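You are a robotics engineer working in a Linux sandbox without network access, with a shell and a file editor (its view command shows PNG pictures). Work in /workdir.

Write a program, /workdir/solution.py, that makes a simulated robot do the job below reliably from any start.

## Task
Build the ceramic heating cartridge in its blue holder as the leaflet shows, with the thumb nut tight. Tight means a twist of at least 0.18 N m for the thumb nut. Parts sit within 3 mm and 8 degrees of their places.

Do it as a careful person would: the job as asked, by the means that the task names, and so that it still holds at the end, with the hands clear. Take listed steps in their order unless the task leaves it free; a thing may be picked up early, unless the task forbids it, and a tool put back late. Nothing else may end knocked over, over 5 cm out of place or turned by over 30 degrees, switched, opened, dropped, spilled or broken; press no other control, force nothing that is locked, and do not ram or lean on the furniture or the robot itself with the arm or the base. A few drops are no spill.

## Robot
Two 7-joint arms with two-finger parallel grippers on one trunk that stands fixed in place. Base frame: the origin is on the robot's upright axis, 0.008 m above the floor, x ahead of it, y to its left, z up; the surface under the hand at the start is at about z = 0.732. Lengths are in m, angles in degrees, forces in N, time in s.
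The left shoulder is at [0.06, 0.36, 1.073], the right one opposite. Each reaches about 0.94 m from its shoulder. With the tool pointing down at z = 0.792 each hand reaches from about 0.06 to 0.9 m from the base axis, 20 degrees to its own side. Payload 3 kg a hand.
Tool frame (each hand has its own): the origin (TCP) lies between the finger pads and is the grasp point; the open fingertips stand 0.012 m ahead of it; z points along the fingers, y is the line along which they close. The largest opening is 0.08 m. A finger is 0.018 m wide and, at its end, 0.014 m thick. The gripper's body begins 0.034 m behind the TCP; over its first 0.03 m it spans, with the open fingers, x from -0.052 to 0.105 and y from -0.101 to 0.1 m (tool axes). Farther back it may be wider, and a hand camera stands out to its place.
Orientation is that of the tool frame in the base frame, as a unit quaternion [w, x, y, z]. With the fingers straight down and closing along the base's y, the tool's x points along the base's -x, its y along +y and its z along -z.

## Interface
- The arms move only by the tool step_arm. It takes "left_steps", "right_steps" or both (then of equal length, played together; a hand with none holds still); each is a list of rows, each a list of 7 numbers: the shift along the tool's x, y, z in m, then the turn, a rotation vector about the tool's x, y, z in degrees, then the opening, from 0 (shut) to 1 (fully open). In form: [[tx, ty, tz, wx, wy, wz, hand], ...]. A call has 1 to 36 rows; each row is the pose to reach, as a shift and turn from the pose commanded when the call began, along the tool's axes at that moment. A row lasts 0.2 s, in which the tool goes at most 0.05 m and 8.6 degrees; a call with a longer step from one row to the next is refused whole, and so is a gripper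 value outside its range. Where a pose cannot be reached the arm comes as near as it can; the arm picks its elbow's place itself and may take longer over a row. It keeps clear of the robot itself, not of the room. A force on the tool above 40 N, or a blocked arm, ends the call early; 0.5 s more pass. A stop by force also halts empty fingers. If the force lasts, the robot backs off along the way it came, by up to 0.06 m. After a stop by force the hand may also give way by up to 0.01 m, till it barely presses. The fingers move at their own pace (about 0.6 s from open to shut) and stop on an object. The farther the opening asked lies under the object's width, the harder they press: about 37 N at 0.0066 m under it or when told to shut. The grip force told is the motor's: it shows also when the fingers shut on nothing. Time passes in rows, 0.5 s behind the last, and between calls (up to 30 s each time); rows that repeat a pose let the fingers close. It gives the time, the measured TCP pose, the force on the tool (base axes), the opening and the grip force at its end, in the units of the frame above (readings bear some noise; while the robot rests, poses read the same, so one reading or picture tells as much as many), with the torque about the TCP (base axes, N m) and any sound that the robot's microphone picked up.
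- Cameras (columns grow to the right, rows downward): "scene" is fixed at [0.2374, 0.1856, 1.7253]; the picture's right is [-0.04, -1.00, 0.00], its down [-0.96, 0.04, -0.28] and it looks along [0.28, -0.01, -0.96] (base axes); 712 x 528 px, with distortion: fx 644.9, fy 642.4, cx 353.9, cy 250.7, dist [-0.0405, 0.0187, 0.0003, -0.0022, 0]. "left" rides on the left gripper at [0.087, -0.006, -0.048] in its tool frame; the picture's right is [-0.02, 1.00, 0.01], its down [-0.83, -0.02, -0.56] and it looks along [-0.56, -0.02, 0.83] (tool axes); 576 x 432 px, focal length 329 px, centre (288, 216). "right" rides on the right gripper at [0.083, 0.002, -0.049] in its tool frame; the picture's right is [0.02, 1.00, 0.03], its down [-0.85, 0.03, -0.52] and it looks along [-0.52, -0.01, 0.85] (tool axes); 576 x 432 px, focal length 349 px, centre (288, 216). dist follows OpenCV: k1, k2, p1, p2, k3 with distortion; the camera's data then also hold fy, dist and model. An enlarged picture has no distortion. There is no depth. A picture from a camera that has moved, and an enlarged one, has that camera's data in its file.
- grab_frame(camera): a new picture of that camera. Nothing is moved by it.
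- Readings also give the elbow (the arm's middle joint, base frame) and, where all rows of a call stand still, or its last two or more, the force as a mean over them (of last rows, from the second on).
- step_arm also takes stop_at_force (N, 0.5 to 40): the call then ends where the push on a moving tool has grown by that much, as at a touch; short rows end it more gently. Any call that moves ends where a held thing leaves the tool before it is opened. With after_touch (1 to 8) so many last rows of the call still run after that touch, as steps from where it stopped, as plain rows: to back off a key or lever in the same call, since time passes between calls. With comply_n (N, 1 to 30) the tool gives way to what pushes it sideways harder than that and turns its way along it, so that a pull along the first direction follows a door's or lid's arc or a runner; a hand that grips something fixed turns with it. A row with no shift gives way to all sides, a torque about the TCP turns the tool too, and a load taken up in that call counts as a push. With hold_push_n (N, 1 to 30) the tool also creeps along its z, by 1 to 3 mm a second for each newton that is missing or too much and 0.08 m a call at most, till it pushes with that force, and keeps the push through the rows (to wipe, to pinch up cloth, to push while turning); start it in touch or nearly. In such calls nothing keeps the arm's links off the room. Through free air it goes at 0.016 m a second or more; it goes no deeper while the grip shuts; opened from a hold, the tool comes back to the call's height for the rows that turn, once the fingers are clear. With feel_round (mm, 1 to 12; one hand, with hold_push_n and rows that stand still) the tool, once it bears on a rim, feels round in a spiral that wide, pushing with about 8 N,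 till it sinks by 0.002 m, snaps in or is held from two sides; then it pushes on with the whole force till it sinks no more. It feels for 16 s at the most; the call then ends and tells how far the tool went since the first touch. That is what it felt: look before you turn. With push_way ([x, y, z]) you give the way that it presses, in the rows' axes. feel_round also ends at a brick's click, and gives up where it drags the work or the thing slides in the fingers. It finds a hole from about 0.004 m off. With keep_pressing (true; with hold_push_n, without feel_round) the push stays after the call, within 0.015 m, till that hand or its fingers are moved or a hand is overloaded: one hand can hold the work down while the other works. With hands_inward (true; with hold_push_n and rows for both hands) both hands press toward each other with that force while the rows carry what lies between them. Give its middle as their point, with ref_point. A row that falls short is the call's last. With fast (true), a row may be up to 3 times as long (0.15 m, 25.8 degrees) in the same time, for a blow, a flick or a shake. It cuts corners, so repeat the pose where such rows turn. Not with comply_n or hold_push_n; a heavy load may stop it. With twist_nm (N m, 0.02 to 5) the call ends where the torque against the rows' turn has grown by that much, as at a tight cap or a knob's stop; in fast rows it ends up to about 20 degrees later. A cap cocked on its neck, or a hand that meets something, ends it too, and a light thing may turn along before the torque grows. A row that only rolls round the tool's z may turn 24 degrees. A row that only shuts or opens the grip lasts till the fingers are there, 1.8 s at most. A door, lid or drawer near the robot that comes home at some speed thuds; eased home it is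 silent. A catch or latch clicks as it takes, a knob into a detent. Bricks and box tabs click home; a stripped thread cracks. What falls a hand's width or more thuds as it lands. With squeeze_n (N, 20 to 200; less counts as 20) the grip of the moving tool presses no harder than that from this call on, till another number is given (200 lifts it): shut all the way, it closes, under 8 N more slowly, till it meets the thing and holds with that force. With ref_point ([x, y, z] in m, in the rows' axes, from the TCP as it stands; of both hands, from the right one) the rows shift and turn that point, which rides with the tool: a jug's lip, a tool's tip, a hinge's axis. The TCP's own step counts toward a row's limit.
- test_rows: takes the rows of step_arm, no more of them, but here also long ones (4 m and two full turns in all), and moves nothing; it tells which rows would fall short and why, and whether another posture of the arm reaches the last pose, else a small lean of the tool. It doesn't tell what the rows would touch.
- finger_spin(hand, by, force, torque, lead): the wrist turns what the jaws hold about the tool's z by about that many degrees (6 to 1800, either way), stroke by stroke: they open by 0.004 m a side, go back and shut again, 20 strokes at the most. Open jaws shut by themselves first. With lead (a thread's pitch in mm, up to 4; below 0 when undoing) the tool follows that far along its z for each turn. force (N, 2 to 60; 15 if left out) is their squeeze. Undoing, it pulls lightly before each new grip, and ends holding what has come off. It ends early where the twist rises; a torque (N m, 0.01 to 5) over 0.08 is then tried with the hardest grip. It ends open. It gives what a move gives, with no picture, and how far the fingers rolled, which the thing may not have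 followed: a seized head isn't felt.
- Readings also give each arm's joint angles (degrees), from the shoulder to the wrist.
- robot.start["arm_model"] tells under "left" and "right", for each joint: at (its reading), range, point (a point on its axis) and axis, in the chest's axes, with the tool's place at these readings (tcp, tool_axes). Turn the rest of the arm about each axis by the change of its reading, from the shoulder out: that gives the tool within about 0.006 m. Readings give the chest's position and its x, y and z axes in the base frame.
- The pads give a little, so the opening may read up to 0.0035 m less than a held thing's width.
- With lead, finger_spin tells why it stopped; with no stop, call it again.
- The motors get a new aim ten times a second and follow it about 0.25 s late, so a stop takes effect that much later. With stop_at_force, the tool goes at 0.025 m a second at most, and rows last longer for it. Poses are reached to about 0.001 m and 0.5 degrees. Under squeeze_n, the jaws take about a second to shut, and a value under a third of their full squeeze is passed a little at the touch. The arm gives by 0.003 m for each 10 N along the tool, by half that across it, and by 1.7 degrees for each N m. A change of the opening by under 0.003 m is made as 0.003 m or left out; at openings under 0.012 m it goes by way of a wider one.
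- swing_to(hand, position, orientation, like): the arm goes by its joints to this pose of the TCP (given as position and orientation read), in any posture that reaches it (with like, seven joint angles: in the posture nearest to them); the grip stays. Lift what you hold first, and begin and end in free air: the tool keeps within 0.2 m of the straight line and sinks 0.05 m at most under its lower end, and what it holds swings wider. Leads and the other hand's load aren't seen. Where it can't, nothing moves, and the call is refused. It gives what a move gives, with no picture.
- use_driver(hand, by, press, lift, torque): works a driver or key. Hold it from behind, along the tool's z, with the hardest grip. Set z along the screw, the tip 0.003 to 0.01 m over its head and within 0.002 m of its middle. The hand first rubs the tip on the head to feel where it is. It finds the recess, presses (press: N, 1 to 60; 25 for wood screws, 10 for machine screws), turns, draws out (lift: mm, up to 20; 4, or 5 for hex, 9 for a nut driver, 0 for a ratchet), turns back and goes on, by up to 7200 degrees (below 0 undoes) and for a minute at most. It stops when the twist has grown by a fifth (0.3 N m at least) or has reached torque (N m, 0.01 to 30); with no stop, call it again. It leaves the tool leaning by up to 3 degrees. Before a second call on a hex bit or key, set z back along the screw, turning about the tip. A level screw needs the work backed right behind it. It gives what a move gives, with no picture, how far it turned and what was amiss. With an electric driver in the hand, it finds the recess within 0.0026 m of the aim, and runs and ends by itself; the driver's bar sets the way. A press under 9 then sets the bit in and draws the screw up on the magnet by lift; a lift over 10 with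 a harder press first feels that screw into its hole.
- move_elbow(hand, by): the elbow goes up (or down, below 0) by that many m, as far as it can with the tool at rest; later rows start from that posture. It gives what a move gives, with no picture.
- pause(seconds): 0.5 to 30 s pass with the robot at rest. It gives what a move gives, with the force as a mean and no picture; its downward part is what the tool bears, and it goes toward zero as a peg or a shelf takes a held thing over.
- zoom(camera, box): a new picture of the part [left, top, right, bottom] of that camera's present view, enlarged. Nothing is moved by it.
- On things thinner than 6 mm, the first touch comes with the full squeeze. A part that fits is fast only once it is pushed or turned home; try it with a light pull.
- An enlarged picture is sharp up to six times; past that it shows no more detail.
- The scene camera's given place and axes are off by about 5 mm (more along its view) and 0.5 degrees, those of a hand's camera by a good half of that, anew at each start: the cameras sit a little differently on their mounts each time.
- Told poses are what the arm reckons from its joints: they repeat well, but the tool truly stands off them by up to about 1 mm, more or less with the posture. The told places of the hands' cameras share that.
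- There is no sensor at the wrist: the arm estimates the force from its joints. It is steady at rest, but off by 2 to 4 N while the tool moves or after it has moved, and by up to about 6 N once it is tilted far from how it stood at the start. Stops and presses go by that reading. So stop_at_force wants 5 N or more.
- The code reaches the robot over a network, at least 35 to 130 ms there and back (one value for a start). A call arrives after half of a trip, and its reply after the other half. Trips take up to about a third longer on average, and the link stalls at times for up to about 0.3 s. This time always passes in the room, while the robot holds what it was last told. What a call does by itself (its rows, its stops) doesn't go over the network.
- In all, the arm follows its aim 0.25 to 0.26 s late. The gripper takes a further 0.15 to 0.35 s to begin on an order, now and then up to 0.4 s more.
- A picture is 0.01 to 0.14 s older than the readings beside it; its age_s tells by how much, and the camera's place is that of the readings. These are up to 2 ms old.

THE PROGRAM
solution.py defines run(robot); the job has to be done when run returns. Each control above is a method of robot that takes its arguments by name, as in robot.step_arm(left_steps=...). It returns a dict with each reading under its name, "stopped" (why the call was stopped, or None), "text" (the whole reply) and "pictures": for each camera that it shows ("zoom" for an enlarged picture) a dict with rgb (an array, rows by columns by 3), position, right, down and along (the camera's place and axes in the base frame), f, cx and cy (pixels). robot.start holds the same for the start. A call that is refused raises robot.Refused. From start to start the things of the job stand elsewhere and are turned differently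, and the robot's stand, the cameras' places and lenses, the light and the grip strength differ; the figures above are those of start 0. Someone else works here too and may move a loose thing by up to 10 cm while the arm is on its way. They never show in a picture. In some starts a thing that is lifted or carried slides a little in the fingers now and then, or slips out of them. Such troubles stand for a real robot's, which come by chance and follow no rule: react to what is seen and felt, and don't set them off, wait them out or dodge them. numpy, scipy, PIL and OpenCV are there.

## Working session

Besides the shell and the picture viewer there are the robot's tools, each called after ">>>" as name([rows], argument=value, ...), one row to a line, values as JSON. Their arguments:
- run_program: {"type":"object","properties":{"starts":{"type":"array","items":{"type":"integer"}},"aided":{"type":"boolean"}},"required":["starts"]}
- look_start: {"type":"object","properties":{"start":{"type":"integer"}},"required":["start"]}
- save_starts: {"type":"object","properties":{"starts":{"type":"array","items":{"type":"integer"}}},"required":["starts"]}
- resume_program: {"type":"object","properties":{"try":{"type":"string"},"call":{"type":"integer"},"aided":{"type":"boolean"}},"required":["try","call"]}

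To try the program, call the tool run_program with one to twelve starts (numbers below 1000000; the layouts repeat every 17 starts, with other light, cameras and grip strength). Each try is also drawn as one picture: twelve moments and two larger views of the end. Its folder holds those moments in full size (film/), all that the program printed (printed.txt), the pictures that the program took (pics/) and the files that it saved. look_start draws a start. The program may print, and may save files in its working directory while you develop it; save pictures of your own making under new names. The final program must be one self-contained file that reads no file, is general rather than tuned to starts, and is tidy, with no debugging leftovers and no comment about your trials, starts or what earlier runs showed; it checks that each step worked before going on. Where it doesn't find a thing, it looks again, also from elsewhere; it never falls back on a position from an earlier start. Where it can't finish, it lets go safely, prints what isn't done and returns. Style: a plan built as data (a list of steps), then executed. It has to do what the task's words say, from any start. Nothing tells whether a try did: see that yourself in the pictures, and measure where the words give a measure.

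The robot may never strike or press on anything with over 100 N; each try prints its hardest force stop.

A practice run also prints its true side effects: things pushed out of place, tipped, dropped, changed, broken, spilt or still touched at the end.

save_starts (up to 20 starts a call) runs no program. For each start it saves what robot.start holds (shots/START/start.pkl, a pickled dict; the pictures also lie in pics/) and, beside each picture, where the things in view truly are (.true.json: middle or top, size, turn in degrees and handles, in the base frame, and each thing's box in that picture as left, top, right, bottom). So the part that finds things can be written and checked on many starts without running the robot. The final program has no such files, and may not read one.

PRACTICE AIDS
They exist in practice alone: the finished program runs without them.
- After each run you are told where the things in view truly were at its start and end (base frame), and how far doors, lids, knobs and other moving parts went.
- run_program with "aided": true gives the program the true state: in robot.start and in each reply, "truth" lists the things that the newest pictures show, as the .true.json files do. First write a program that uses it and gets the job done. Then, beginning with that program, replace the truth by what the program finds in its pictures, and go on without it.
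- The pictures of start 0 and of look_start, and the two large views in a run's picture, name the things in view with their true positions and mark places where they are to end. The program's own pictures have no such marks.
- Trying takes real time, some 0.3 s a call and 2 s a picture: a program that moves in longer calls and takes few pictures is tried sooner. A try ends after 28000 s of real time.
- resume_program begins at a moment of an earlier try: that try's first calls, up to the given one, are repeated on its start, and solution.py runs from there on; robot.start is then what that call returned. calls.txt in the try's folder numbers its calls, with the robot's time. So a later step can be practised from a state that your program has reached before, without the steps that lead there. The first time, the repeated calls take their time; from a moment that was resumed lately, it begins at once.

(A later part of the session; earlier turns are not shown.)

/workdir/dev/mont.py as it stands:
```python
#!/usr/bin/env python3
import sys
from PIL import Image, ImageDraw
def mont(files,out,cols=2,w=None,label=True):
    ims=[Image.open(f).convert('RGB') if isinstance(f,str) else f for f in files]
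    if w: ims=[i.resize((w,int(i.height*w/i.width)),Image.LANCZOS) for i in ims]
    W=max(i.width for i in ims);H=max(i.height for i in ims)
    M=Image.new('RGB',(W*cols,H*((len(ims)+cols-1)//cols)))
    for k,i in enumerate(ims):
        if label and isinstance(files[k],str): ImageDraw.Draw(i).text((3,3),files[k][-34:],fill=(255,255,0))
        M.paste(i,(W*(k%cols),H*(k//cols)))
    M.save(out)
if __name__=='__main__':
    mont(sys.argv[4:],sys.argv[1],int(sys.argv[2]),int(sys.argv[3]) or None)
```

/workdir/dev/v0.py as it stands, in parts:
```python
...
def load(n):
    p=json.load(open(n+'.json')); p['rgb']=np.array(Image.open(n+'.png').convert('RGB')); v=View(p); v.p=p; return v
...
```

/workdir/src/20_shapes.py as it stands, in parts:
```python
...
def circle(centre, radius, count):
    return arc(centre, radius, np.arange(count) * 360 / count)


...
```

>>> run_program(starts=[0,1,7,16])

```text
start 0: the program ran to its end; ended at 462 s after 510 calls; force stops 0; side effects: none; picture: runs/014_start0/film.png
truly, at the start (base frame, m): terminal head middle [0.581, 0.374, 0.832], turned 145.0 degrees; white spacer middle [0.455, 0.036, 0.743], turned -6.0 degrees; white spacer middle [0.549, -0.019, 0.743], turned -20.0 degrees; wound segment middle [0.642, 0.276, 0.743], turned -119.0 degrees; wound segment middle [0.456, 0.297, 0.743], turned -61.0 degrees; wound segment middle [0.594, 0.135, 0.743], turned -146.0 degrees; wound segment middle [0.675, 0.063, 0.743], turned 99.0 degrees; brown end piece middle [0.417, 0.139, 0.741], turned 7.0 degrees; thick washer middle [0.763, -0.013, 0.736], turned 139.0 degrees; thumb nut middle [0.679, 0.159, 0.741], turned 83.0 degrees
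truly, at the end (base frame, m): terminal head middle [0.539, 0.214, 0.841], turned 92.0 degrees; white spacer middle [0.54, 0.214, 0.801], turned -88.0 degrees; white spacer middle [0.54, 0.213, 0.779], turned -89.0 degrees; wound segment middle [0.642, 0.276, 0.743], turned -119.0 degrees; wound segment middle [0.54, 0.214, 0.846], turned -86.0 degrees; wound segment middle [0.594, 0.135, 0.743], turned -146.0 degrees; wound segment middle [0.54, 0.215, 0.823], turned 93.0 degrees; brown end piece middle [0.417, 0.139, 0.741], turned 7.0 degrees; thick washer middle [0.763, -0.013, 0.736], turned 139.0 degrees; thumb nut middle [0.679, 0.159, 0.741], turned 83.0 degrees; cartridge leaflet middle [0.851, 0.294, 0.868], turned -84.0 degrees; round cover middle [0.694, -0.411, 0.898], turned -88.0 degrees; small boiler middle [0.705, -0.41, 0.808], turned -88.0 degrees
thread on a wound segment: the wound segment could not be picked up
thread on a wound segment: the wound segment could not be picked up
thread on a wound segment: the wound segment could not be picked up
Not done: thread on a wound segment; thread on a wound segment; thread on a brown end piece; thread on a thick washer; screw the thumb nut tight; take the hands away

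start 1: the program ran to its end; ended at 260 s after 227 calls; force stops 0; side effects: none; picture: runs/014_start1/film.png
truly, at the start (base frame, m): terminal head middle [0.487, 0.299, 0.844], turned 32.0 degrees; white spacer middle [0.526, 0.437, 0.749], turned 0.0 degrees; white spacer middle [0.652, 0.352, 0.749], turned -136.0 degrees; wound segment middle [0.445, 0.01, 0.749], turned -142.0 degrees; wound segment middle [0.585, 0.115, 0.749], turned 157.0 degrees; wound segment middle [0.445, 0.42, 0.749], turned -104.0 degrees; wound segment middle [0.631, 0.146, 0.749], turned -117.0 degrees; brown end piece middle [0.588, 0.486, 0.747], turned -3.0 degrees; thick washer middle [0.708, 0.016, 0.742], turned 120.0 degrees; thumb nut middle [0.356, 0.538, 0.747], turned 14.0 degrees; round cover middle [0.83, -0.276, 0.904], turned -79.0 degrees; copper short element middle [0.879, -0.063, 0.804], turned -79.0 degrees
truly, at the end (base frame, m): terminal head middle [0.58, 0.316, 0.852], turned 101.0 degrees; white spacer middle [0.581, 0.316, 0.788], turned 101.0 degrees; white spacer middle [0.652, 0.352, 0.749], turned -136.0 degrees; wound segment middle [0.445, 0.01, 0.749], turned -142.0 degrees; wound segment middle [0.585, 0.115, 0.749], turned 157.0 degrees; wound segment middle [0.445, 0.42, 0.749], turned -104.0 degrees; wound segment middle [0.631, 0.146, 0.749], turned -117.0 degrees; brown end piece middle [0.588, 0.486, 0.747], turned -3.0 degrees; thick washer middle [0.708, 0.016, 0.742], turned 120.0 degrees; thumb nut middle [0.356, 0.538, 0.747], turned 14.0 degrees; cartridge leaflet middle [0.847, 0.398, 0.88], turned -79.0 degrees
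thread on a white spacer: neither hand can get at the white spacer
thread on a white spacer: neither hand can get at the white spacer
thread on a white spacer: neither hand can get at the white spacer
Not done: thread on a white spacer; thread on a wound segment; thread on a wound segment; thread on a wound segment; thread on a wound segment; thread on a brown end piece; thread on a thick washer; screw the thumb nut tight; take the hands away

start 7: the program ran to its end; ended at 118 s after 89 calls; force stops 0; side effects: none; picture: runs/014_start7/film.png
truly, at the start (base frame, m): terminal head middle [0.707, 0.321, 0.843], turned 66.0 degrees; white spacer middle [0.738, 0.033, 0.756], turned 140.0 degrees; white spacer middle [0.723, -0.222, 0.756], turned 104.0 degrees; wound segment middle [0.742, 0.122, 0.756], turned 75.0 degrees; wound segment middle [0.632, -0.074, 0.756], turned -64.0 degrees; wound segment middle [0.69, 0.185, 0.756], turned -88.0 degrees; wound segment middle [0.737, -0.078, 0.756], turned 2.0 degrees; brown end piece middle [0.62, -0.144, 0.754], turned -106.0 degrees; thick washer middle [0.391, -0.101, 0.749], turned 158.0 degrees; thumb nut middle [0.451, -0.009, 0.754], turned 100.0 degrees; copper short element middle [0.78, -0.406, 0.81], turned -101.0 degrees; small boiler middle [0.666, -0.589, 0.82], turned -101.0 degrees; cartridge leaflet middle [0.94, 0.01, 0.887], turned -97.0 degrees
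truly, at the end (base frame, m): terminal head middle [0.707, 0.321, 0.843], turned 66.0 degrees; white spacer middle [0.738, 0.033, 0.756], turned 140.0 degrees; white spacer middle [0.723, -0.222, 0.756], turned 104.0 degrees; wound segment middle [0.742, 0.122, 0.756], turned 75.0 degrees; wound segment middle [0.632, -0.074, 0.756], turned -64.0 degrees; wound segment middle [0.69, 0.185, 0.756], turned -88.0 degrees; wound segment middle [0.737, -0.078, 0.756], turned 2.0 degrees; brown end piece middle [0.62, -0.144, 0.754], turned -106.0 degrees; thick washer middle [0.391, -0.101, 0.749], turned 158.0 degrees; thumb nut middle [0.451, -0.009, 0.754], turned 100.0 degrees; round cover middle [0.655, -0.587, 0.909], turned -101.0 degrees; small boiler middle [0.666, -0.589, 0.82], turned -101.0 degrees; cartridge leaflet middle [0.94, 0.01, 0.887], turned -97.0 degrees; copper short element middle [0.78, -0.406, 0.81], turned -101.0 degrees
Traceback (most recent call last):
  File "solution.py", line 1648, in run
    try: _run(_Counted(robot))
         ~~~~^^^^^^^^^^^^^^^^^
  File "solution.py", line 1575, in run
    if not carry_out(job, step):
           ~~~~~~~~~^^^^^^^^^^^
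  File "solution.py", line 1561, in carry_out
    step.action(job, *step.arguments)
    ~~~~~~~~~~~^^^^^^^^^^^^^^^^^^^^^^
  File "solution.py", line 1275, in sharpen_sight
    thing = max((thing for thing in bench.loose if thing.shape in CERAMICS), key=room)
ValueError: max() iterable argument is empty

start 16: the program ran to its end; ended at 671 s after 465 calls; force stops 0; side effects: none; picture: runs/014_start16/film.png
truly, at the start (base frame, m): terminal head middle [0.775, 0.106, 0.834], turned 85.0 degrees; white spacer middle [0.636, 0.204, 0.746], turned -118.0 degrees; white spacer middle [0.402, 0.005, 0.746], turned 81.0 degrees; wound segment middle [0.6, -0.057, 0.746], turned 14.0 degrees; wound segment middle [0.523, 0.101, 0.746], turned 127.0 degrees; wound segment middle [0.799, -0.183, 0.746], turned -45.0 degrees; wound segment middle [0.457, 0.15, 0.746], turned -34.0 degrees; brown end piece middle [0.723, 0.026, 0.745], turned 140.0 degrees; thick washer middle [0.507, -0.144, 0.74], turned 65.0 degrees; thumb nut middle [0.582, 0.336, 0.745], turned 164.0 degrees; copper short element middle [0.771, -0.385, 0.803], turned -98.0 degrees
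truly, at the end (base frame, m): terminal head middle [0.615, 0.073, 0.842], turned 81.0 degrees; white spacer middle [0.615, 0.073, 0.782], turned -100.0 degrees; white spacer middle [0.615, 0.073, 0.803], turned 80.0 degrees; wound segment middle [0.615, 0.074, 0.846], turned 81.0 degrees; wound segment middle [0.615, 0.073, 0.825], turned 80.0 degrees; wound segment middle [0.616, 0.072, 0.889], turned 80.0 degrees; wound segment middle [0.616, 0.073, 0.868], turned -99.0 degrees; brown end piece middle [0.615, 0.073, 0.909], turned 80.0 degrees; thick washer middle [0.616, 0.073, 0.922], turned 70.0 degrees; thumb nut middle [0.615, 0.073, 0.935], turned 135.0 degrees; round cover middle [0.653, -0.57, 0.905], turned -98.0 degrees; small boiler middle [0.664, -0.571, 0.813], turned -98.0 degrees; copper short element middle [0.771, -0.385, 0.803], turned -98.0 degrees
```

```bash
cd /workdir && tail -32 runs/014_start16/log.txt | cut -c1-260; echo; cat runs/014_start7/log.txt | grep -v "fit#" | cut -c1-200 | head -60
```

```text
#437 t=516.6 l step_arm n=3  p=[616.6  73.4 930.8] yaw -105.1 lean 0.1 w=41.6 F=[ 0.7 -2.7 -0.8] q=[ 22  23   5 110  -3  48 -76]  
#438 t=518.2 l step_arm n=5  p=[616.1  73.2 989.5] yaw -105.0 lean 0.2 w=41.6 F=[ 0.1 -0.6 -0.8] q=[ 22  18   6 107  -2  55 -76]  
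  fit#271 top_part_sits thick washer <[615.48  73.17 920.41] yaw 82.0 z [-0.  0.]> sup 0.93 moved [-0.42  0.45  1.37]
PRINT Done: thread on a thick washer [478s]
  PLAN_TRANSFER ('left', ('thumb nut', array([583.63, 334.91, 752.88,  60.  ,   0.  ]), np.int64(0))) (0.2s)
#440 t=523.7 l step_arm n=23  p=[586.4 313.1 990.6] yaw 46.4 lean -0.1 w=38.6 F=[-1.1 -3.1  0.9] q=[ 17   2 -12 128   1  49  51]  
#441 t=526.0 l step_arm n=8  p=[583.1 335.1 798.3] yaw 59.9 lean 0.1 w=38.6 F=[ 0.  -2.2 -0.2] q=[ 15  25 -11 132  12  24  54]  
  rec#272 [584. 335. 736.] thumb nut <[582.47 335.8  737.07] yaw -0.0 z [ 0. -0.]> [0.16, 0.17, 0.57, 0.9, 0.13]
  rec#273 [559. 292. 736.] None None [0.1, 0.13, 0.21, 0.2, 0.17]
  fit#274 confirm thumb nut <[582.51 335.69 737.19] yaw -0.0 z [-0. -0.]> sup 0.96 moved [-0.46 -0.61  1.  ]
#446 t=527.9 l step_arm n=2  p=[582.6 336.5 776.5] yaw 59.9 lean 0.2 w=38.6 F=[-0.7 -2.5  0.7] q=[ 14  29 -10 131  13  22  54]  
#447 t=529.7 l step_arm n=5 {'stop_at_force': 8} p=[582.4 335.8 752.9] yaw 59.8 lean -0.3 w=38.6 F=[-0.7 -2.4  0.4] q=[ 13  32  -9 130  14  19  53]  
#448 t=531.3 l step_arm n=3  p=[582.6 335.3 752.7] yaw 60.0 lean -0.2 w=24.1 F=[-0.4 -2.   0.5] q=[ 13  32  -9 130  14  19  53]  
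  fit#275 check_grip thumb nut <[582.97 335.03 737.26] yaw -0.0 z [-0. -0.]> sup 0.97 moved [-1.05 -1.65  1.08]
#450 t=532.9 l step_arm n=4  p=[582.7 335.5 797.4] yaw 60.0 lean -0.2 w=24.1 F=[ 0.1 -2.5 -0.5] q=[ 15  26 -11 132  11  24  55]  
#451 t=537.5 l step_arm n=20  p=[615.   72.5 984.9] yaw 59.9 lean -0.2 w=24.1 F=[ 0.3 -0.8 -0.4] q=[ 31  18  -4 107   1  55  86]  
  fit#276 check_grip thumb nut <[615.33  72.29 969.37] yaw -0.2 z [-0. -0.]> sup 0.98 moved [-0.04  0.06 -0.09]
  fit#277 sight_rod rod's tip <[616.87  72.57 744.08] yaw 82.3 z [-0.  0.]> sup 0.98 moved [-0.03 -0.02  0.03]
#454 t=538.9 l step_arm n=2  p=[616.5  73.5 968.4] yaw 60.0 lean -0.2 w=24.1 F=[-1.7 -1.9  0.1] q=[ 31  20  -4 108   2  53  86]  
#455 t=539.7 l step_arm n=1  p=[616.9  73.5 962.2] yaw 60.0 lean -0.2 w=24.1 F=[-0.7 -1.3  1.4] q=[ 31  20  -4 108   2  52  86]  
#456 t=540.5 l step_arm n=1  p=[616.7  72.4 957.9] yaw 60.0 lean -0.2 w=24.1 F=[ 0.1 -1.8  0.8] q=[ 31  20  -4 108   2  52  86]  
#457 t=541.9 l step_arm n=4 {'stop_at_force': 6} p=[616.6  72.8 950. ] yaw 60.0 lean -0.2 w=24.1 F=[-0.1 -3.2  2.2] q=[ 31  21  -4 109   2  51  86]  
#458 t=543.1 l step_arm n=3 {'stop_at_force': 6} p=[616.3  72.1 947.7] yaw 60.0 lean -0.2 w=24.1 F=[-0.1 -3.3  1.8] q=[ 31  21  -4 109   2  50  86] stopped in row 3 (left hand): the force on the tool changed by as much as was asked; the commanded pose now li 
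#459 t=606.8 l finger_spin n=0 {'by': 1440, 'lead': 1.0, 'torque': 0.25} p=[615.   73.2 944.1] yaw 109.5 lean 0.5 w=38.0 F=[-1.8 -3.3  1.4] q=[ -15   29   46  109  -26   52 -206]  ['fingers rolled: 1210.0', 'strokes: 7']
#460 t=663.2 l finger_spin n=0 {'by': 1440, 'lead': 1.0, 'torque': 0.25} p=[615.6  73.8 941.7] yaw -117.1 lean -0.0 w=38.0 F=[ 0.1 -2.1  1.8] q=[  4  23  25 110 -13  50 -82] the twist at the wrist rose to the torque asked for ['fingers rolled: 577.0', 'strokes
#461 t=664.4 l step_arm n=3  p=[615.6  73.8 941.7] yaw -117.1 lean -0.0 w=38.0 F=[ 0.2 -2.1  1.7] q=[  4  23  25 110 -13  50 -82]  
#462 t=666.0 l step_arm n=5  p=[615.4  73.4 990.7] yaw -117.1 lean -0.0 w=38.0 F=[-0.3 -2.1 -0.3] q=[  3  19  26 107 -10  55 -83]  
  fit#278 top_part_sits thumb nut <[615.22  73.56 927.17] yaw 82.4 z [-0.  0.]> sup 0.98 moved [-1.65  0.99  0.27]
PRINT Done: screw the thumb nut tight [759s]
#464 t=667.7 r step_arm n=1  p=[ 449.7 -450.4 1092.2] yaw 20.1 lean 0.0 w=51.5 F=[0.7 0.  2.9] q=[-10 -27  -3 143  -2  64 -32]  
#465 t=670.5 l step_arm n=11  p=[ 483.9  215.7 1091.2] yaw -45.0 lean 0.0 w=38.0 F=[ 0.5 -2.2  0.5] q=[ -3 -19  20 135   7  64 -32]  
PRINT Done: take the hands away [761s]

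#3 t=2.9 r step_arm n=7  p=[ 450.6 -449.  1091.9] yaw 20.1 lean 0.0 w=80.0 F=[ 0.2 -0.3 -0.5] q=[ -2 -27 -10 143  -5  64 -29]  
#4 t=4.0 l step_arm n=3  p=[ 601.4  235.6 1009.8] yaw 0.0 lean 0.0 w=80.0 F=[-2.4  2.6  1.1] q=[  8   5   5 122   0  53  13]  
#5 t=5.7 l step_arm n=5  p=[ 500.2  219.9 1062. ] yaw 0.1 lean 12.0 w=80.0 F=[0.9 1.1 0.4] q=[ 10  -7   6 126   4  72  14]  
  FIND_HOLDER (0.7193675637245178, <[653.64  49.72 732.  ] yaw 80.0 z [0. 0.]>, np.float64(0.9900000000000001)) (2.9s)
PRINT Done: find the holder [8s]
#7 t=10.2 l step_arm n=12  p=[ 666.7  128.  1061.9] yaw 79.9 lean 0.1 w=80.0 F=[-0.2  2.   1.2] q=[ 16  18   6  95  -2  67 102]  
#9 t=12.6 l step_arm n=9  p=[ 728.5   77.2 1062.7] yaw 19.9 lean -0.3 w=80.0 F=[-1.   2.1  0.5] q=[14 34 13 71 -8 75 47]  
#11 t=15.0 l step_arm n=9  p=[ 715.8   -2.2 1062.1] yaw -40.0 lean 0.1 w=80.0 F=[-0.9  1.7  1.4] q=[ 16  42  22  59 -15  81  -5]  
#13 t=16.4 l swing_to n=0  p=[ 716.2   -2.4 1062.1] yaw -39.9 lean -0.0 w=80.0 F=[ 0.1  2.7 -0.1] q=[ 27  41   3  60  -2  80 -10]  
#14 t=18.8 l step_arm n=9  p=[ 639.9  -28.6 1061.9] yaw -100.2 lean 0.3 w=80.0 F=[0.6 0.7 0.1] q=[ 23  28  14  81  -7  72 -62]  
#16 t=21.2 l step_arm n=9  p=[ 578.2   22.2 1061.7] yaw -160.0 lean -0.0 w=80.0 F=[-0.6  2.3 -0.4] q=[  13   13   22  104   -6   64 -123]  
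#18 t=22.7 l swing_to n=0  p=[ 577.9   21.4 1061.7] yaw -159.9 lean -0.1 w=80.0 F=[ 1.3  1.7 -1.1] q=[  33   13    0  104    0   64 -127]  
#19 t=25.1 l step_arm n=9  p=[ 593.2  102.2 1062.4] yaw 139.7 lean 0.1 w=80.0 F=[-1.3  0.4  1. ] q=[  23    8    3  110    0   62 -194]  
  FIND_BENCH_EDGE 370.0 (0.0s)
  FIND_BENCH_EDGE 326.0 (0.0s)
#21 t=28.4 l step_arm n=10  p=[ 565.1  -94.1 1068.3] yaw -169.6 lean 45.4 w=80.0 F=[-0.5  1.9 -1.3] q=[ 46  15   3 108 -58  47 -84]  
#23 t=30.3 l step_arm n=6  p=[ 648.5   81.3 1028. ] yaw -150.0 lean 35.1 w=80.0 F=[-0.6  0.5  1. ] q=[ 33  14  -3 112 -45  44 -89]  
#25 t=32.7 l step_arm n=9  p=[ 696.9  216.2 1052.6] yaw -130.0 lean -20.3 w=80.0 F=[-0.4  0.2 -1. ] q=[   9   26   -1   84   18   82 -127]  
#27 t=34.8 l step_arm n=7  p=[ 667.   223.1 1021.9] yaw -90.0 lean 0.2 w=80.0 F=[-1.   2.3  0.4] q=[ 20  15  -8 106   2  59 -79]  
#29 t=36.5 l step_arm n=5  p=[ 710.1   89.8 1081.3] yaw -80.0 lean -0.1 w=80.0 F=[0.2 2.3 0.9] q=[ 28  29  -7  76   4  75 -60]  
#31 t=38.5 l step_arm n=6  p=[ 620.3   44.4 1028.2] yaw -60.2 lean 35.2 w=80.0 F=[-1.2  2.8  0.2] q=[ 41  45 -12  58  -9 109 -30]  
#33 t=41.3 l step_arm n=11  p=[ 488.8    3.7 1051.4] yaw -9.8 lean -20.1 w=80.0 F=[-0.2  0.2 -0.9] q=[ 49  -4  -8 132 -19  36  45]  
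#35 t=42.8 l step_arm n=4  p=[ 479.8   61.4 1022.1] yaw 0.0 lean 0.1 w=80.0 F=[ 0.4  1.5 -1. ] q=[ 47  -2 -12 129   0  53  35]  
#37 t=45.8 l step_arm n=12  p=[ 574.1  198.7 1070.9] yaw 70.1 lean 44.8 w=80.0 F=[-2.8  0.3 -0.7] q=[ 28   6 -25 115  46  80  56]  
#39 t=47.4 l swing_to n=0  p=[ 574.1  198.7 1071.1] yaw 70.0 lean 44.7 w=80.0 F=[-2.3  2.4 -1.9] q=[  6   6  -2 116  44  79  57]  
#40 t=50.2 l step_arm n=7  p=[ 584.6   45.  1082.2] yaw 70.0 lean 0.2 w=80.0 F=[-1.2  2.3  0.9] q=[ 24  11   8 103  -1  66 102]  
  CALIBRATE ((<[642.28  56.21 745.88] yaw 79.5 z [0. 0.]>, np.float64(0.9759879506401569)), array([ 1.13, -2.43, -2.01]), array([0.  , 0.04, 0.32])) (18.4s)
  FIND_BENCH_EDGE 348.0 (0.0s)
  FIND_BENCH_EDGE 298.0 (0.0s)
PRINT Done: survey the bench [43s]
#42 t=53.5 l step_arm n=4  p=[ 656.8  132.8 1061.9] yaw 79.4 lean 0.1 w=80.0 F=[0.3 1.7 0.5] q=[ 18  16   3  98  -1  65 101]  
#44 t=56.1 l step_arm n=9  p=[ 717.6   83.6 1062. ] yaw 19.5 lean 0.1 w=80.0 F=[-0.4  1.3  1.2] q=[15 32 10 75 -6 74 45]  
#46 t=59.4 l step_arm n=9  p=[ 704.4    4.7 1061.7] yaw -40.2 lean -0.0 w=80.0 F=[0.  1.9 0.4] q=[ 16  38  20  66 -12  77  -6]  
#48 t=62.0 l step_arm n=9  p=[ 627.7  -21.8 1062.7] yaw -100.6 lean -0.4 w=80.0 F=[-0.3  1.4 -0.3] q=[  9  28  31  85 -14  71 -58]  
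  rec#31 [667.  -4. 746.] None None [0.03, 0.03, 0.07, 0.07, 0.12]
#51 t=63.7 l swing_to n=0  p=[ 628.1  -21.3 1063.2] yaw -100.6 lean -0.4 w=80.0 F=[-0.2  2.6  0.2] q=[ 24  25  12  85  -5  70 -64]  
#52 t=66.1 l step_arm n=9  p=[ 566.9   28.8 1061.7] yaw -160.8 lean 0.1 w=80.0 F=[-0.5  1.1  0. ] q=[  15   11   20  107   -4   63 -125]  
#54 t=68.6 l step_arm n=9  p=[ 580.4  108.6 1062.3] yaw 139.7 lean 0.1 w=80.0 F=[-1.2  0.1  0.6] q=[   6    6   20  113   -2   62 -193]  
#56 t=70.2 l swing_to n=0  p=[ 580.4  108.3 1062. ] yaw 139.9 lean 0.1 w=80.0 F=[ 0.7  2.  -0.3] q=[  24    6    1  113    0   61 -194]  
#57 t=72.5 l step_arm n=8  p=[ 467.1 -120.2 1061.9] yaw 159.1 lean -0.0 w=80.0 F=[-0.3  2.7  0.5] q=[  39   15   12  101   -4   65 -149]  
#59 t=75.0 l step_arm n=9  p=[ 482.4 -200.4 1063. ] yaw -140.4 lean -0.1 w=80.0 F=[-0.2  1.8 -1.5] q=[ 50  29   4  80  -2  72 -86]  
#61 t=80.4 l step_arm n=23  p=[ 589.9 -109.8 1062.3] yaw 18.8 lean -0.3 w=80.0 F=[-2.3  1.4  0.7] q=[ 57  31 -21  78  11  73  55]  
#62 t=81.6 l step_arm n=3  p=[ 605.6  -98.3 1060.8] yaw 39.7 lean 0.3 w=80.0 F=[0.2 1.1 0.4] q=[ 57  33 -23  76  13  74  73]  
#64 t=83.2 l swing_to n=0  p=[ 605.7  -97.9 1061. ] yaw 39.6 lean 0.4 w=80.0 F=[-0.2  0.8 -0.1] q=[42 31 -3 76  2 74 79]  
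#65 t=86.0 l step_arm n=11  p=[ 668.2  269.9 1061.6] yaw 59.6 lean 0.0 w=80.0 F=[0.8 0.7 0.9] q=[ 23  12 -15 105   4  63  66]  
#67 t=88.6 l step_arm n=9  p=[ 708.9  200.2 1061.8] yaw -0.8 lean -0.1 w=80.0 F=[-1.4  0.5 -0.1] q=[19 22 -6 90  2 68 12]  
#69 t=91.2 l step_arm n=9  p=[ 667.8  131.7 1062.6] yaw -60.1 lean -0.2 w=80.0 F=[-1.6  2.8  0.8] q=[ 18  18   3  96  -1  66 -39]  
#71 t=93.7 l step_arm n=9  p=[ 587.9  132.6 1062.2] yaw -120.4 lean -0.2 w=80.0 F=[ 1.6  2.3 -0.7] q=[ 14   5  10 114  -1  61 -97]  
#73 t=96.2 l step_arm n=9  p=[ 548.9  202.2 1062.6] yaw 179.0 lean 0.0 w=80.0 F=[0.2 1.6 0.3] q=[  11   -5    7  126    1   59 -164]  
#75 t=98.1 l step_arm n=6  p=[ 423.7   75.2 1061.9] yaw 139.6 lean -0.2 w=80.0 F=[-1.   0.8  1. ] q=[  23  -14   14  135    4   59 -185]  
#77 t=100.7 l step_arm n=9  p=[ 408.9   -2.3 1061.6] yaw -160.0 lean -0.5 w=80.0 F=[-2.   2.4  0.5] q=[  21   -8   24  128    4   59 -117]  
#79 t=102.1 l swing_to n=0  p=[ 409.4   -2.1 1061.4] yaw -159.8 lean -0.5 w=80.0 F=[-0.7  2.1 -0.8] q=[  41   -7    4  128    1   59 -115]  
#80 t=104.5 l step_arm n=9  p=[ 468.6  -54.2 1062. ] yaw -100.6 lean 0.4 w=80.0 F=[-0.7  2.6  0.3] q=[ 40   6   6 112  -1  62 -54]  
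#82 t=107.0 l step_arm n=9  p=[ 544.9  -27.3 1061.6] yaw -40.5 lean -0.2 w=80.0 F=[-0.5  1.2  0.4] q=[ 39  13   0 103   0  64  -2]  
#84 t=109.5 l step_arm n=9  p=[ 559.8   51.8 1062.4] yaw 19.6 lean 0.1 w=80.0 F=[0.2 0.6 0.6] q=[ 38   7  -6 111   1  62  51]  
#86 t=114.9 l step_arm n=23  p=[ 617.1 -124.3 1061.9] yaw -140.8 lean -0.1 w=80.0 F=[-0.2  1.8  0.2] q=[ 33  38  12  65  -8  78 -96]  
#88 t=117.5 l step_arm n=9  p=[ 603.2  -44.9 1062.1] yaw 159.7 lean 0.5 w=80.0 F=[0.8 0.9 0. ] q=[  19   25   22   88  -10   69 -158]  
  LOOK_FOR [] (47.1s)
PRINT Done: find the parts [90s]
PRINT Traceback (most recent call last):
```

View /workdir/runs/014_start16/film.png

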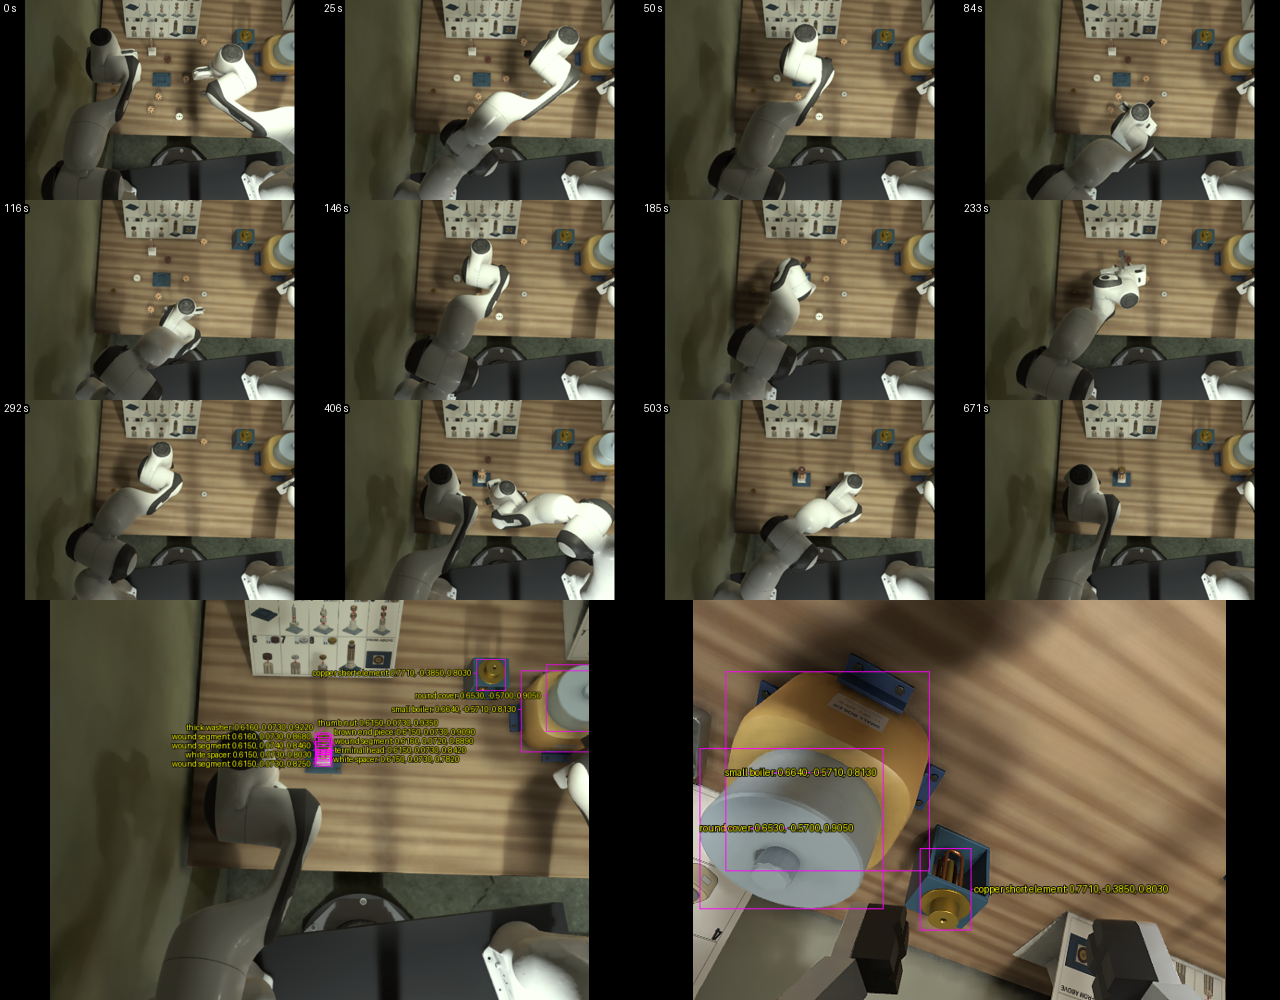

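```bash
cd /workdir && cat > dev/map.py <<'E'
import sys,pickle,numpy as np,cv2
ims=[]
for r in sys.argv[1:]:
    S=pickle.load(open(f'/workdir/runs/{r}/state.pkl','rb')); H=S['holder'][0]
    im=np.full((600,700,3),255,np.uint8); u=lambda p:(int(250-(p[1]-H[1])*.6),int(350-(p[0]-H[0])*.6))
    for f in S['fixtures']:
        h=int(np.clip(f[2]-H[2],0,255)); cv2.circle(im,u(f),int(f[3]*.6),(255-h,100,h),1)
    cv2.circle(im,u(H),25,(255,0,0),2)
    for n,(p,R) in S['loose']: cv2.circle(im,u(p),11,(0,120,0),2); cv2.putText(im,n[:5],u(p),0,.4,(0,0,0))
    cv2.putText(im,r+str(S['edges']),(5,590),0,.6,(0,0,0)); ims.append(im)
cv2.imwrite('/tmp/map.png',np.hstack(ims))
E
python3 dev/map.py 014_start7 014_start1 014_start0; ls runs/014_start7/pics | head -50; grep -v "fit#" runs/014_start1/log.txt | tail -30 | cut -c1-200
```

```text
000_left.json
000_left.png
000_right.json
000_right.png
000_scene.json
000_scene.png
001_left.json
001_left.png
002_right.json
002_right.png
007_left.json
007_left.png
009_left.json
009_left.png
012_left.json
012_left.png
014_left.json
014_left.png
018_left.json
018_left.png
020_left.json
020_left.png
024_left.json
024_left.png
026_zoom.json
026_zoom.png
029_zoom.json
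029_zoom.png
031_zoom.json
031_zoom.png
033_zoom.json
033_zoom.png
036_zoom.json
036_zoom.png
038_zoom.json
038_zoom.png
040_zoom.json
040_zoom.png
043_zoom.json
043_zoom.png
045_zoom.json
045_zoom.png
049_zoom.json
049_zoom.png
051_left.json
051_left.png
054_left.json
054_left.png
056_left.json
056_left.png
  PLAN_TRANSFER ('right', None) (0.1s)
  PLAN_TRANSFER ('right', None) (0.1s)
  PLAN_TRANSFER ('right', None) (0.1s)
PRINT thread on a white spacer: neither hand can get at the white spacer [236s]
#223 t=255.6 r step_arm n=1  p=[ 450.1 -450.1 1092. ] yaw 20.1 lean 0.1 w=80.0 F=[0.4 1.4 0. ] q=[ 14 -30 -24 142 -13  66 -22]  
  PLAN_TRANSFER ('left', None) (0.0s)
  PLAN_TRANSFER ('left', None) (0.1s)
  PLAN_TRANSFER ('left', None) (0.1s)
  PLAN_TRANSFER ('left', None) (0.1s)
  PLAN_TRANSFER ('left', None) (0.1s)
#224 t=256.8 l step_arm n=1  p=[ 495.   426.6 1091.9] yaw -44.8 lean 0.3 w=54.2 F=[-0.1 -0.5 -0.8] q=[  4 -20 -12 136  -4  64 -50]  
  PLAN_TRANSFER ('right', None) (0.1s)
  PLAN_TRANSFER ('right', None) (0.1s)
  PLAN_TRANSFER ('right', None) (0.1s)
  PLAN_TRANSFER ('right', None) (0.1s)
PRINT thread on a white spacer: neither hand can get at the white spacer [238s]
#225 t=258.0 r step_arm n=1  p=[ 450.  -450.1 1092.1] yaw 20.1 lean 0.1 w=80.0 F=[0.8 1.4 0.3] q=[ 14 -30 -24 142 -13  66 -22]  
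  PLAN_TRANSFER ('left', None) (0.0s)
  PLAN_TRANSFER ('left', None) (0.1s)
  PLAN_TRANSFER ('left', None) (0.1s)
  PLAN_TRANSFER ('left', None) (0.1s)
  PLAN_TRANSFER ('left', None) (0.1s)
#226 t=259.2 l step_arm n=1  p=[ 495.5  426.4 1092.3] yaw -45.3 lean 0.2 w=54.2 F=[ 0.  -0.4 -1. ] q=[  4 -20 -12 136  -4  64 -50]  
  PLAN_TRANSFER ('right', None) (0.1s)
  PLAN_TRANSFER ('right', None) (0.1s)
  PLAN_TRANSFER ('right', None) (0.1s)
  PLAN_TRANSFER ('right', None) (0.1s)
PRINT thread on a white spacer: neither hand can get at the white spacer [240s]
#227 t=260.4 r step_arm n=1  p=[ 450.  -450.1 1092.1] yaw 20.1 lean 0.1 w=80.0 F=[0.7 1.5 0.2] q=[ 14 -30 -24 142 -13  66 -22]  
PRINT Not done: thread on a white spacer; thread on a wound segment; thread on a wound segment; thread on a wound segment; thread on a wound segment; thread on a brown end piece; thread on a thick was
```

View /tmp/map.png

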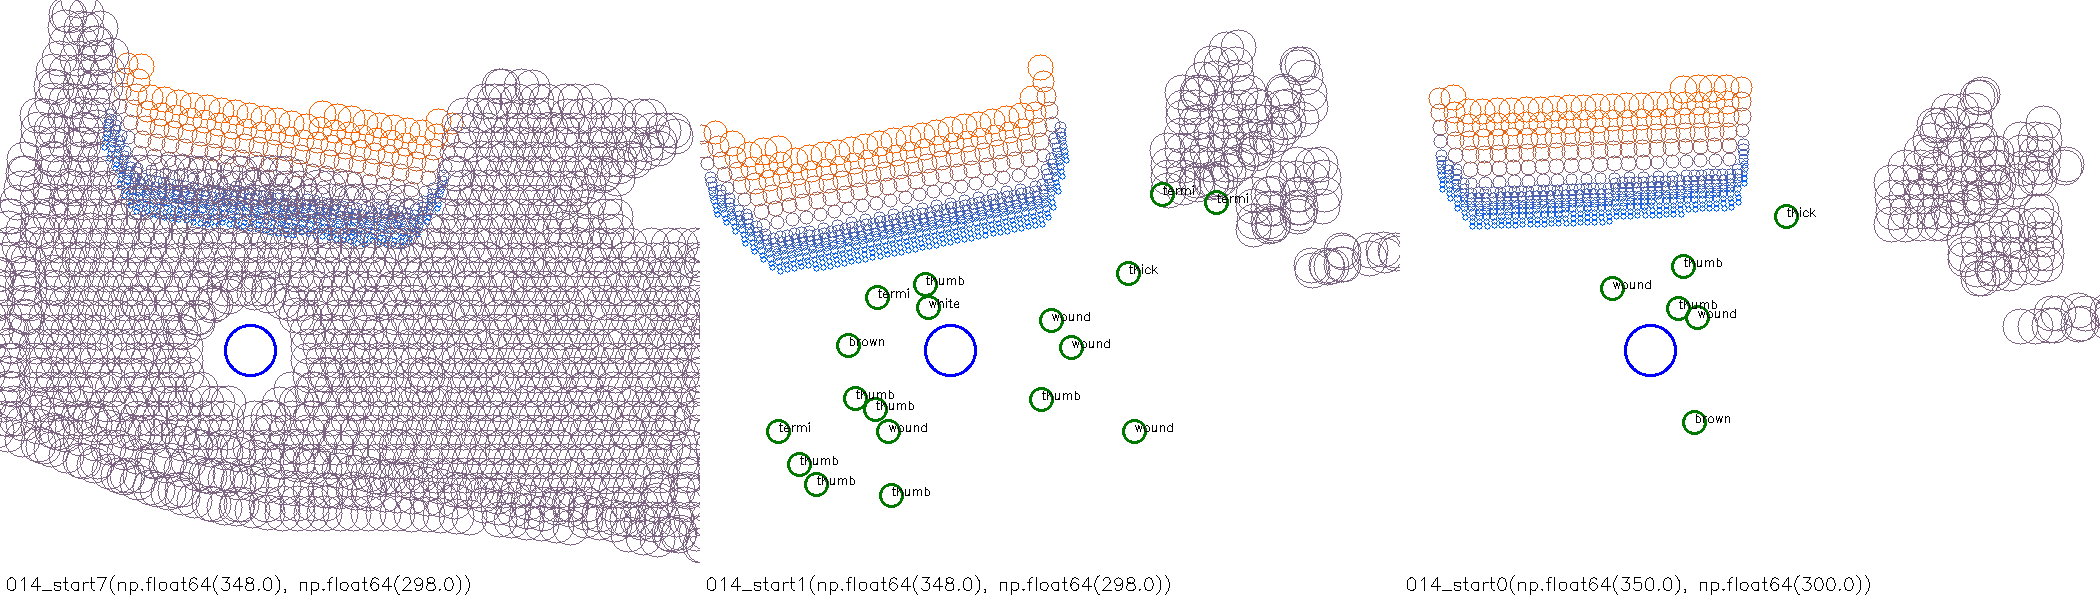

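```bash
cd /workdir && grep "rec#" runs/014_start1/log.txt | grep -v "None None" | cut -c1-150 | awk '{print}' | head -70; echo; grep -v "fit#" runs/014_start0/log.txt | grep -n "" | sed -n '/Done: thread on a wound/,$p' | tail -150 | head -30 | cut -c1-200
```

```text
  rec#25 [362. 538. 738.] thumb nut <[358.54 538.59 738.37] yaw 0.0 z [ 0. -0.]> [0.47, 0.5, 0.49, 0.79, 0.39]
  rec#26 [464. 411. 738.] wound segment <[447.17 420.77 738.48] yaw 76.0 z [-0. -0.]> [0.87, 0.55, 0.38, 0.33, 0.4]
  rec#27 [511. 294. 738.] terminal head <[489.01 300.96 738.27] yaw 31.3 z [-0.  0.]> [0.21, 0.26, 0.22, 0.19, 0.76]
  rec#28 [590. 500. 738.] brown end piece <[589.11 487.01 738.66] yaw 176.7 z [ 0. -0.]> [0.84, 0.93, 0.36, 0.44, 0.42]
  rec#29 [574. 457. 738.] brown end piece <[590.04 479.86 738.14] yaw 31.5 z [-0. -0.]> [0.5, 0.46, 0.39, 0.47, 0.43]
  rec#30 [525. 444. 738.] white spacer <[527.68 438.12 738.96] yaw 0.4 z [-0. -0.]> [0.98, 0.42, 0.17, 0.19, 0.27]
  rec#31 [373. 419. 738.] brown end piece <[398.12 441.24 737.92] yaw 20.6 z [-0.  0.]> [0.45, 0.48, 0.37, 0.3, 0.44]
  rec#34 [320. 503. 738.] brown end piece <[329.32 497.88 737.95] yaw 62.8 z [ 0. -0.]> [0.44, 0.51, 0.47, 0.23, 0.41]
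  rec#36 [514. 476. 738.] thumb nut <[523.91 477.66 737.87] yaw -0.0 z [-0. -0.]> [0.36, 0.37, 0.14, 0.51, 0.49]
  rec#38 [453. 581. 738.] thumb nut <[466.06 604.07 737.89] yaw 0.0 z [0. 0.]> [0.27, 0.36, 0.48, 0.36, 0.39]
  rec#40 [430. 556. 738.] terminal head <[440.76 532.37 737.89] yaw 23.7 z [0. 0.]> [0.47, 0.5, 0.44, 0.39, 0.56]
  rec#42 [492. 489. 738.] thumb nut <[513.97 476.66 737.98] yaw -0.0 z [ 0. -0.]> [0.46, 0.45, 0.51, 0.59, 0.5]
  rec#43 [447. 421. 738.] wound segment <[446.84 420.9  738.61] yaw 75.6 z [ 0. -0.]> [0.86, 0.45, 0.34, 0.37, 0.3]
  rec#44 [489. 301. 738.] terminal head <[488.64 300.81 738.35] yaw 31.4 z [-0. -0.]> [0.24, 0.24, 0.16, 0.28, 0.76]
  rec#45 [398. 441. 738.] thumb nut <[421.64 453.15 737.87] yaw -0.0 z [ 0. -0.]> [0.49, 0.35, 0.55, 0.57, 0.39]
  rec#46 [451.  24. 738.] wound segment <[446.83  14.04 737.56] yaw 38.5 z [ 0. -0.]> [0.84, 0.67, 0.36, 0.41, 0.28]
  rec#47 [585. 138. 738.] wound segment <[585.06 117.41 738.07] yaw 157.3 z [ 0. -0.]> [0.83, 0.63, 0.36, 0.36, 0.29]
  rec#48 [629. 164. 738.] wound segment <[630.73 148.61 738.19] yaw 62.9 z [-0. -0.]> [0.83, 0.66, 0.33, 0.35, 0.35]
  rec#50 [334. 415. 738.] thumb nut <[331.02 412.06 737.91] yaw 0.0 z [ 0. -0.]> [0.42, 0.48, 0.48, 0.52, 0.51]
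  rec#52 [447.  14. 738.] wound segment <[446.6   12.84 738.14] yaw 38.2 z [0. 0.]> [0.82, 0.58, 0.42, 0.4, 0.25]
  rec#53 [585. 117. 738.] wound segment <[585.25 116.78 738.44] yaw 157.3 z [0. 0.]> [0.81, 0.48, 0.34, 0.39, 0.26]
  rec#54 [631. 149. 738.] wound segment <[631.06 148.03 738.32] yaw 63.0 z [-0. -0.]> [0.8, 0.52, 0.38, 0.35, 0.41]
  rec#57 [701.  28. 738.] thick washer <[707.74  19.48 738.26] yaw -0.0 z [-0.  0.]> [0.25, 0.26, 0.63, 0.3, 0.18]
  rec#62 [708.  19. 738.] thick washer <[708.59  19.01 738.19] yaw -0.0 z [-0.  0.]> [0.26, 0.28, 0.58, 0.32, 0.18]
  rec#63 [833. -17. 738.] terminal head <[840.32 -36.36 738.01] yaw 120.0 z [-0. -0.]> [0.4, 0.35, 0.32, 0.38, 0.48]
  rec#64 [ 825. -148.  738.] terminal head <[ 826.37 -126.43  737.91] yaw 113.4 z [-0. -0.]> [0.36, 0.36, 0.23, 0.29, 0.47]
  rec#65 [646. 350. 738.] white spacer <[652.81 353.27 738.9 ] yaw 43.3 z [-0.  0.]> [0.95, 0.41, 0.2, 0.21, 0.24]
  rec#68 [713. 373. 738.] thumb nut <[690.62 358.82 737.87] yaw 0.0 z [-0.  0.]> [0.39, 0.34, 0.43, 0.51, 0.39]
  rec#71 [655. 438. 738.] terminal head <[668.3  438.53 737.85] yaw 62.8 z [-0.  0.]> [0.49, 0.55, 0.48, 0.47, 0.51]
  rec#102 [359. 539. 738.] thumb nut <[357.61 539.19 738.34] yaw 0.0 z [-0. -0.]> [0.34, 0.36, 0.71, 0.83, 0.42]
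  rec#105 [466. 604. 738.] terminal head <[445.   603.55 737.98] yaw 11.1 z [ 0. -0.]> [0.44, 0.41, 0.46, 0.48, 0.52]
  rec#111 [528. 438. 738.] white spacer <[528.   437.97 738.55] yaw 0.3 z [-0. -0.]> [0.98, 0.52, 0.2, 0.21, 0.47]
  rec#112 [447. 421. 738.] wound segment <[447.   420.93 737.93] yaw 75.5 z [-0. -0.]> [0.85, 0.65, 0.44, 0.4, 0.36]
  rec#113 [489. 301. 738.] terminal head <[488.64 300.23 737.84] yaw 31.4 z [-0. -0.]> [0.22, 0.19, 0.27, 0.3, 0.85]
  rec#114 [331. 412. 738.] brown end piece <[349.8  432.67 737.99] yaw 138.5 z [ 0. -0.]> [0.54, 0.56, 0.53, 0.48, 0.51]
  rec#115 [363. 393. 738.] thumb nut <[338.38 414.56 738.03] yaw 0.0 z [ 0. -0.]> [0.44, 0.25, 0.26, 0.55, 0.28]
  rec#116 [484. 440. 738.] thumb nut <[487.48 423.65 738.01] yaw -0.0 z [0. 0.]> [0.45, 0.42, 0.53, 0.48, 0.53]
  rec#117 [579. 446. 738.] thumb nut <[592.42 469.72 738.03] yaw 0.0 z [-0. -0.]> [0.41, 0.46, 0.5, 0.5, 0.53]
  rec#118 [552. 415. 738.] white spacer <[527.94 437.99 738.42] yaw 0.2 z [-0.  0.]> [0.97, 0.4, 0.21, 0.27, 0.35]
  rec#119 [414. 563. 738.] thumb nut <[390.97 568.81 737.96] yaw 0.0 z [-0. -0.]> [0.3, 0.39, 0.46, 0.32, 0.39]
  rec#129 [514. 477. 738.] brown end piece <[511.33 471.82 738.02] yaw 55.1 z [-0. -0.]> [0.32, 0.51, 0.49, 0.44, 0.32]
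  rec#130 [447. 421. 738.] wound segment <[445.56 420.26 737.56] yaw 75.4 z [-0. -0.]> [0.79, 0.76, 0.32, 0.38, 0.35]
  rec#131 [487. 424. 738.] thumb nut <[482.37 441.08 738.37] yaw -0.0 z [0. 0.]> [0.45, 0.49, 0.48, 0.52, 0.38]
  rec#132 [592. 470. 738.] brown end piece <[588.89 486.2  737.84] yaw 176.5 z [-0. -0.]> [0.84, 0.96, 0.46, 0.42, 0.53]
  rec#133 [528. 438. 738.] white spacer <[526.5  437.62 737.94] yaw 0.2 z [ 0. -0.]> [1.0, 0.89, 0.29, 0.25, 0.46]
  rec#134 [549. 464. 738.] white spacer <[526.53 437.64 737.86] yaw -179.8 z [-0.  0.]> [1.0, 0.56, 0.38, 0.52, 0.61]
  rec#137 [487. 498. 738.] terminal head <[499.9  474.6  737.57] yaw 129.1 z [ 0. -0.]> [0.48, 0.37, 0.48, 0.4, 0.51]
  rec#140 [585. 117. 738.] wound segment <[585.27 114.61 737.88] yaw 157.2 z [-0.  0.]> [0.81, 0.57, 0.36, 0.29, 0.31]
  rec#141 [471. 127. 738.] white spacer <[471.67 127.69 738.38] yaw 0.2 z [0. 0.]> [0.91, 0.87, 0.29, 0.23, 0.32]
  rec#142 [504. 164. 738.] thumb nut <[498.75 164.24 737.97] yaw -0.0 z [ 0. -0.]> [0.3, 0.35, 0.49, 0.39, 0.53]

302:  rec#228 [679. 159. 731.] thumb nut <[679.2  161.45 732.33] yaw -0.0 z [-0.  0.]> [0.23, 0.29, 0.34, 0.76, 0.08]
303:  rec#229 [642. 276. 731.] wound segment <[641.99 275.86 731.59] yaw 61.5 z [0. 0.]> [0.91, 0.26, 0.33, 0.4, 0.23]
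304:  rec#230 [589. 276. 731.] None None [0.25, 0.22, 0.28, 0.23, 0.21]
305:  rec#231 [615. 187. 731.] None None [0.2, 0.2, 0.28, 0.45, 0.24]
306:  rec#232 [661. 306. 731.] None None [0.24, 0.23, 0.25, 0.23, 0.18]
307:  rec#233 [683. 207. 731.] None None [0.2, 0.17, 0.18, 0.18, 0.1]
308:  rec#234 [650. 327. 731.] None None [0.2, 0.17, 0.14, 0.19, 0.31]
309:  rec#235 [702. 283. 731.] None None [0.12, 0.12, 0.09, 0.09, 0.12]
310:  rec#236 [629. 246. 731.] wound segment <[639.74 266.36 731.59] yaw 76.2 z [ 0. -0.]> [0.19, 0.84, 0.28, 0.21, 0.38]
311:#368 t=378.1 l step_arm n=11  p=[676.  306.2 991.4] yaw -119.7 lean 14.9 w=52.4 F=[ 0.8 -0.1 -1.9] q=[  13   14   -5  114  -17   48 -101]  
312:  rec#238 [608. 167. 731.] None None [0.26, 0.24, 0.31, 0.4, 0.25]
313:  rec#239 [679. 161. 731.] thumb nut <[678.53 158.59 731.48] yaw 0.0 z [-0. -0.]> [0.18, 0.23, 0.65, 0.75, 0.16]
314:  rec#240 [648. 287. 731.] wound segment <[641.6  275.83 731.12] yaw 61.4 z [0. 0.]> [0.83, 0.8, 0.3, 0.29, 0.15]
315:  LOOK_FOR [('thick', 2, [762.0, -13.0]), ('brown', 3, [417.0, 139.0]), ('wound', 2, [593.0, 135.0]), ('thumb', 1, [608.0, 167.0]), ('thumb', 18, [679.0, 159.0]), ('wound', 1, [642.0, 276.0])] (4.
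316:  PLAN_TRANSFER ('left', ('wound segment', array([641.6 , 275.83, 749.58, 240.  , -20.  ]), np.float64(30.810535127164997))) (0.8s)
317:#373 t=382.7 l step_arm n=11  p=[642.1 275.6 794.9] yaw -120.1 lean -20.3 w=52.4 F=[ 0.8 -0.3 -1.8] q=[   2   36    2  110   24   46 -134]  
318:  rec#241 [608. 167. 731.] None None [0.26, 0.25, 0.29, 0.4, 0.14]
319:  rec#242 [679. 159. 731.] thumb nut <[679.18 161.89 732.53] yaw -0.0 z [-0.  0.]> [0.19, 0.28, 0.27, 0.77, 0.09]
320:  rec#243 [642. 276. 731.] wound segment <[641.95 275.87 731.5 ] yaw 61.5 z [0. 0.]> [0.92, 0.22, 0.35, 0.35, 0.28]
321:  rec#244 [589. 276. 731.] None None [0.19, 0.22, 0.31, 0.32, 0.27]
322:  rec#245 [615. 187. 731.] None None [0.26, 0.23, 0.25, 0.39, 0.24]
323:  rec#246 [660. 305. 731.] None None [0.2, 0.22, 0.36, 0.34, 0.26]
324:  rec#247 [683. 208. 731.] None None [0.18, 0.2, 0.28, 0.24, 0.07]
325:  rec#248 [650. 327. 731.] None None [0.15, 0.2, 0.16, 0.17, 0.27]
326:  rec#249 [702. 283. 731.] None None [0.12, 0.11, 0.08, 0.11, 0.21]
327:  rec#250 [628. 246. 731.] wound segment <[628.31 257.38 731.47] yaw 45.5 z [-0. -0.]> [0.28, 0.85, 0.25, 0.2, 0.33]
328:  PLAN_TRANSFER ('left', ('wound segment', array([628.31, 257.38, 749.58, 225.  , -20.  ]), np.float64(46.69352762075425))) (0.8s)
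329:#385 t=390.6 l step_arm n=15  p=[628.1 257.5 792.8] yaw -134.9 lean -19.8 w=52.4 F=[-1.8 -0.5 -1.1] q=[   3   36    4  110   17   48 -142]  
330:  rec#251 [608. 167. 731.] None None [0.33, 0.14, 0.31, 0.45, 0.15]
331:  rec#252 [628. 257. 731.] wound segment <[641.91 276.21 731.57] yaw 61.4 z [ 0. -0.]> [0.89, 0.8, 0.28, 0.28, 0.26]
```

```bash
cd /workdir && r=runs/014_start1; python3 dev/mont.py /tmp/m.png 4 420 $r/fit029_0.jpg $r/fit031_0.jpg $r/fit040_0.jpg $r/fit042_0.jpg $r/fit057_0.jpg $r/fit025_0.jpg runs/014_start0/fit250_0.jpg runs/014_start0/fit236_0.jpg
```

```text
(no output)
```

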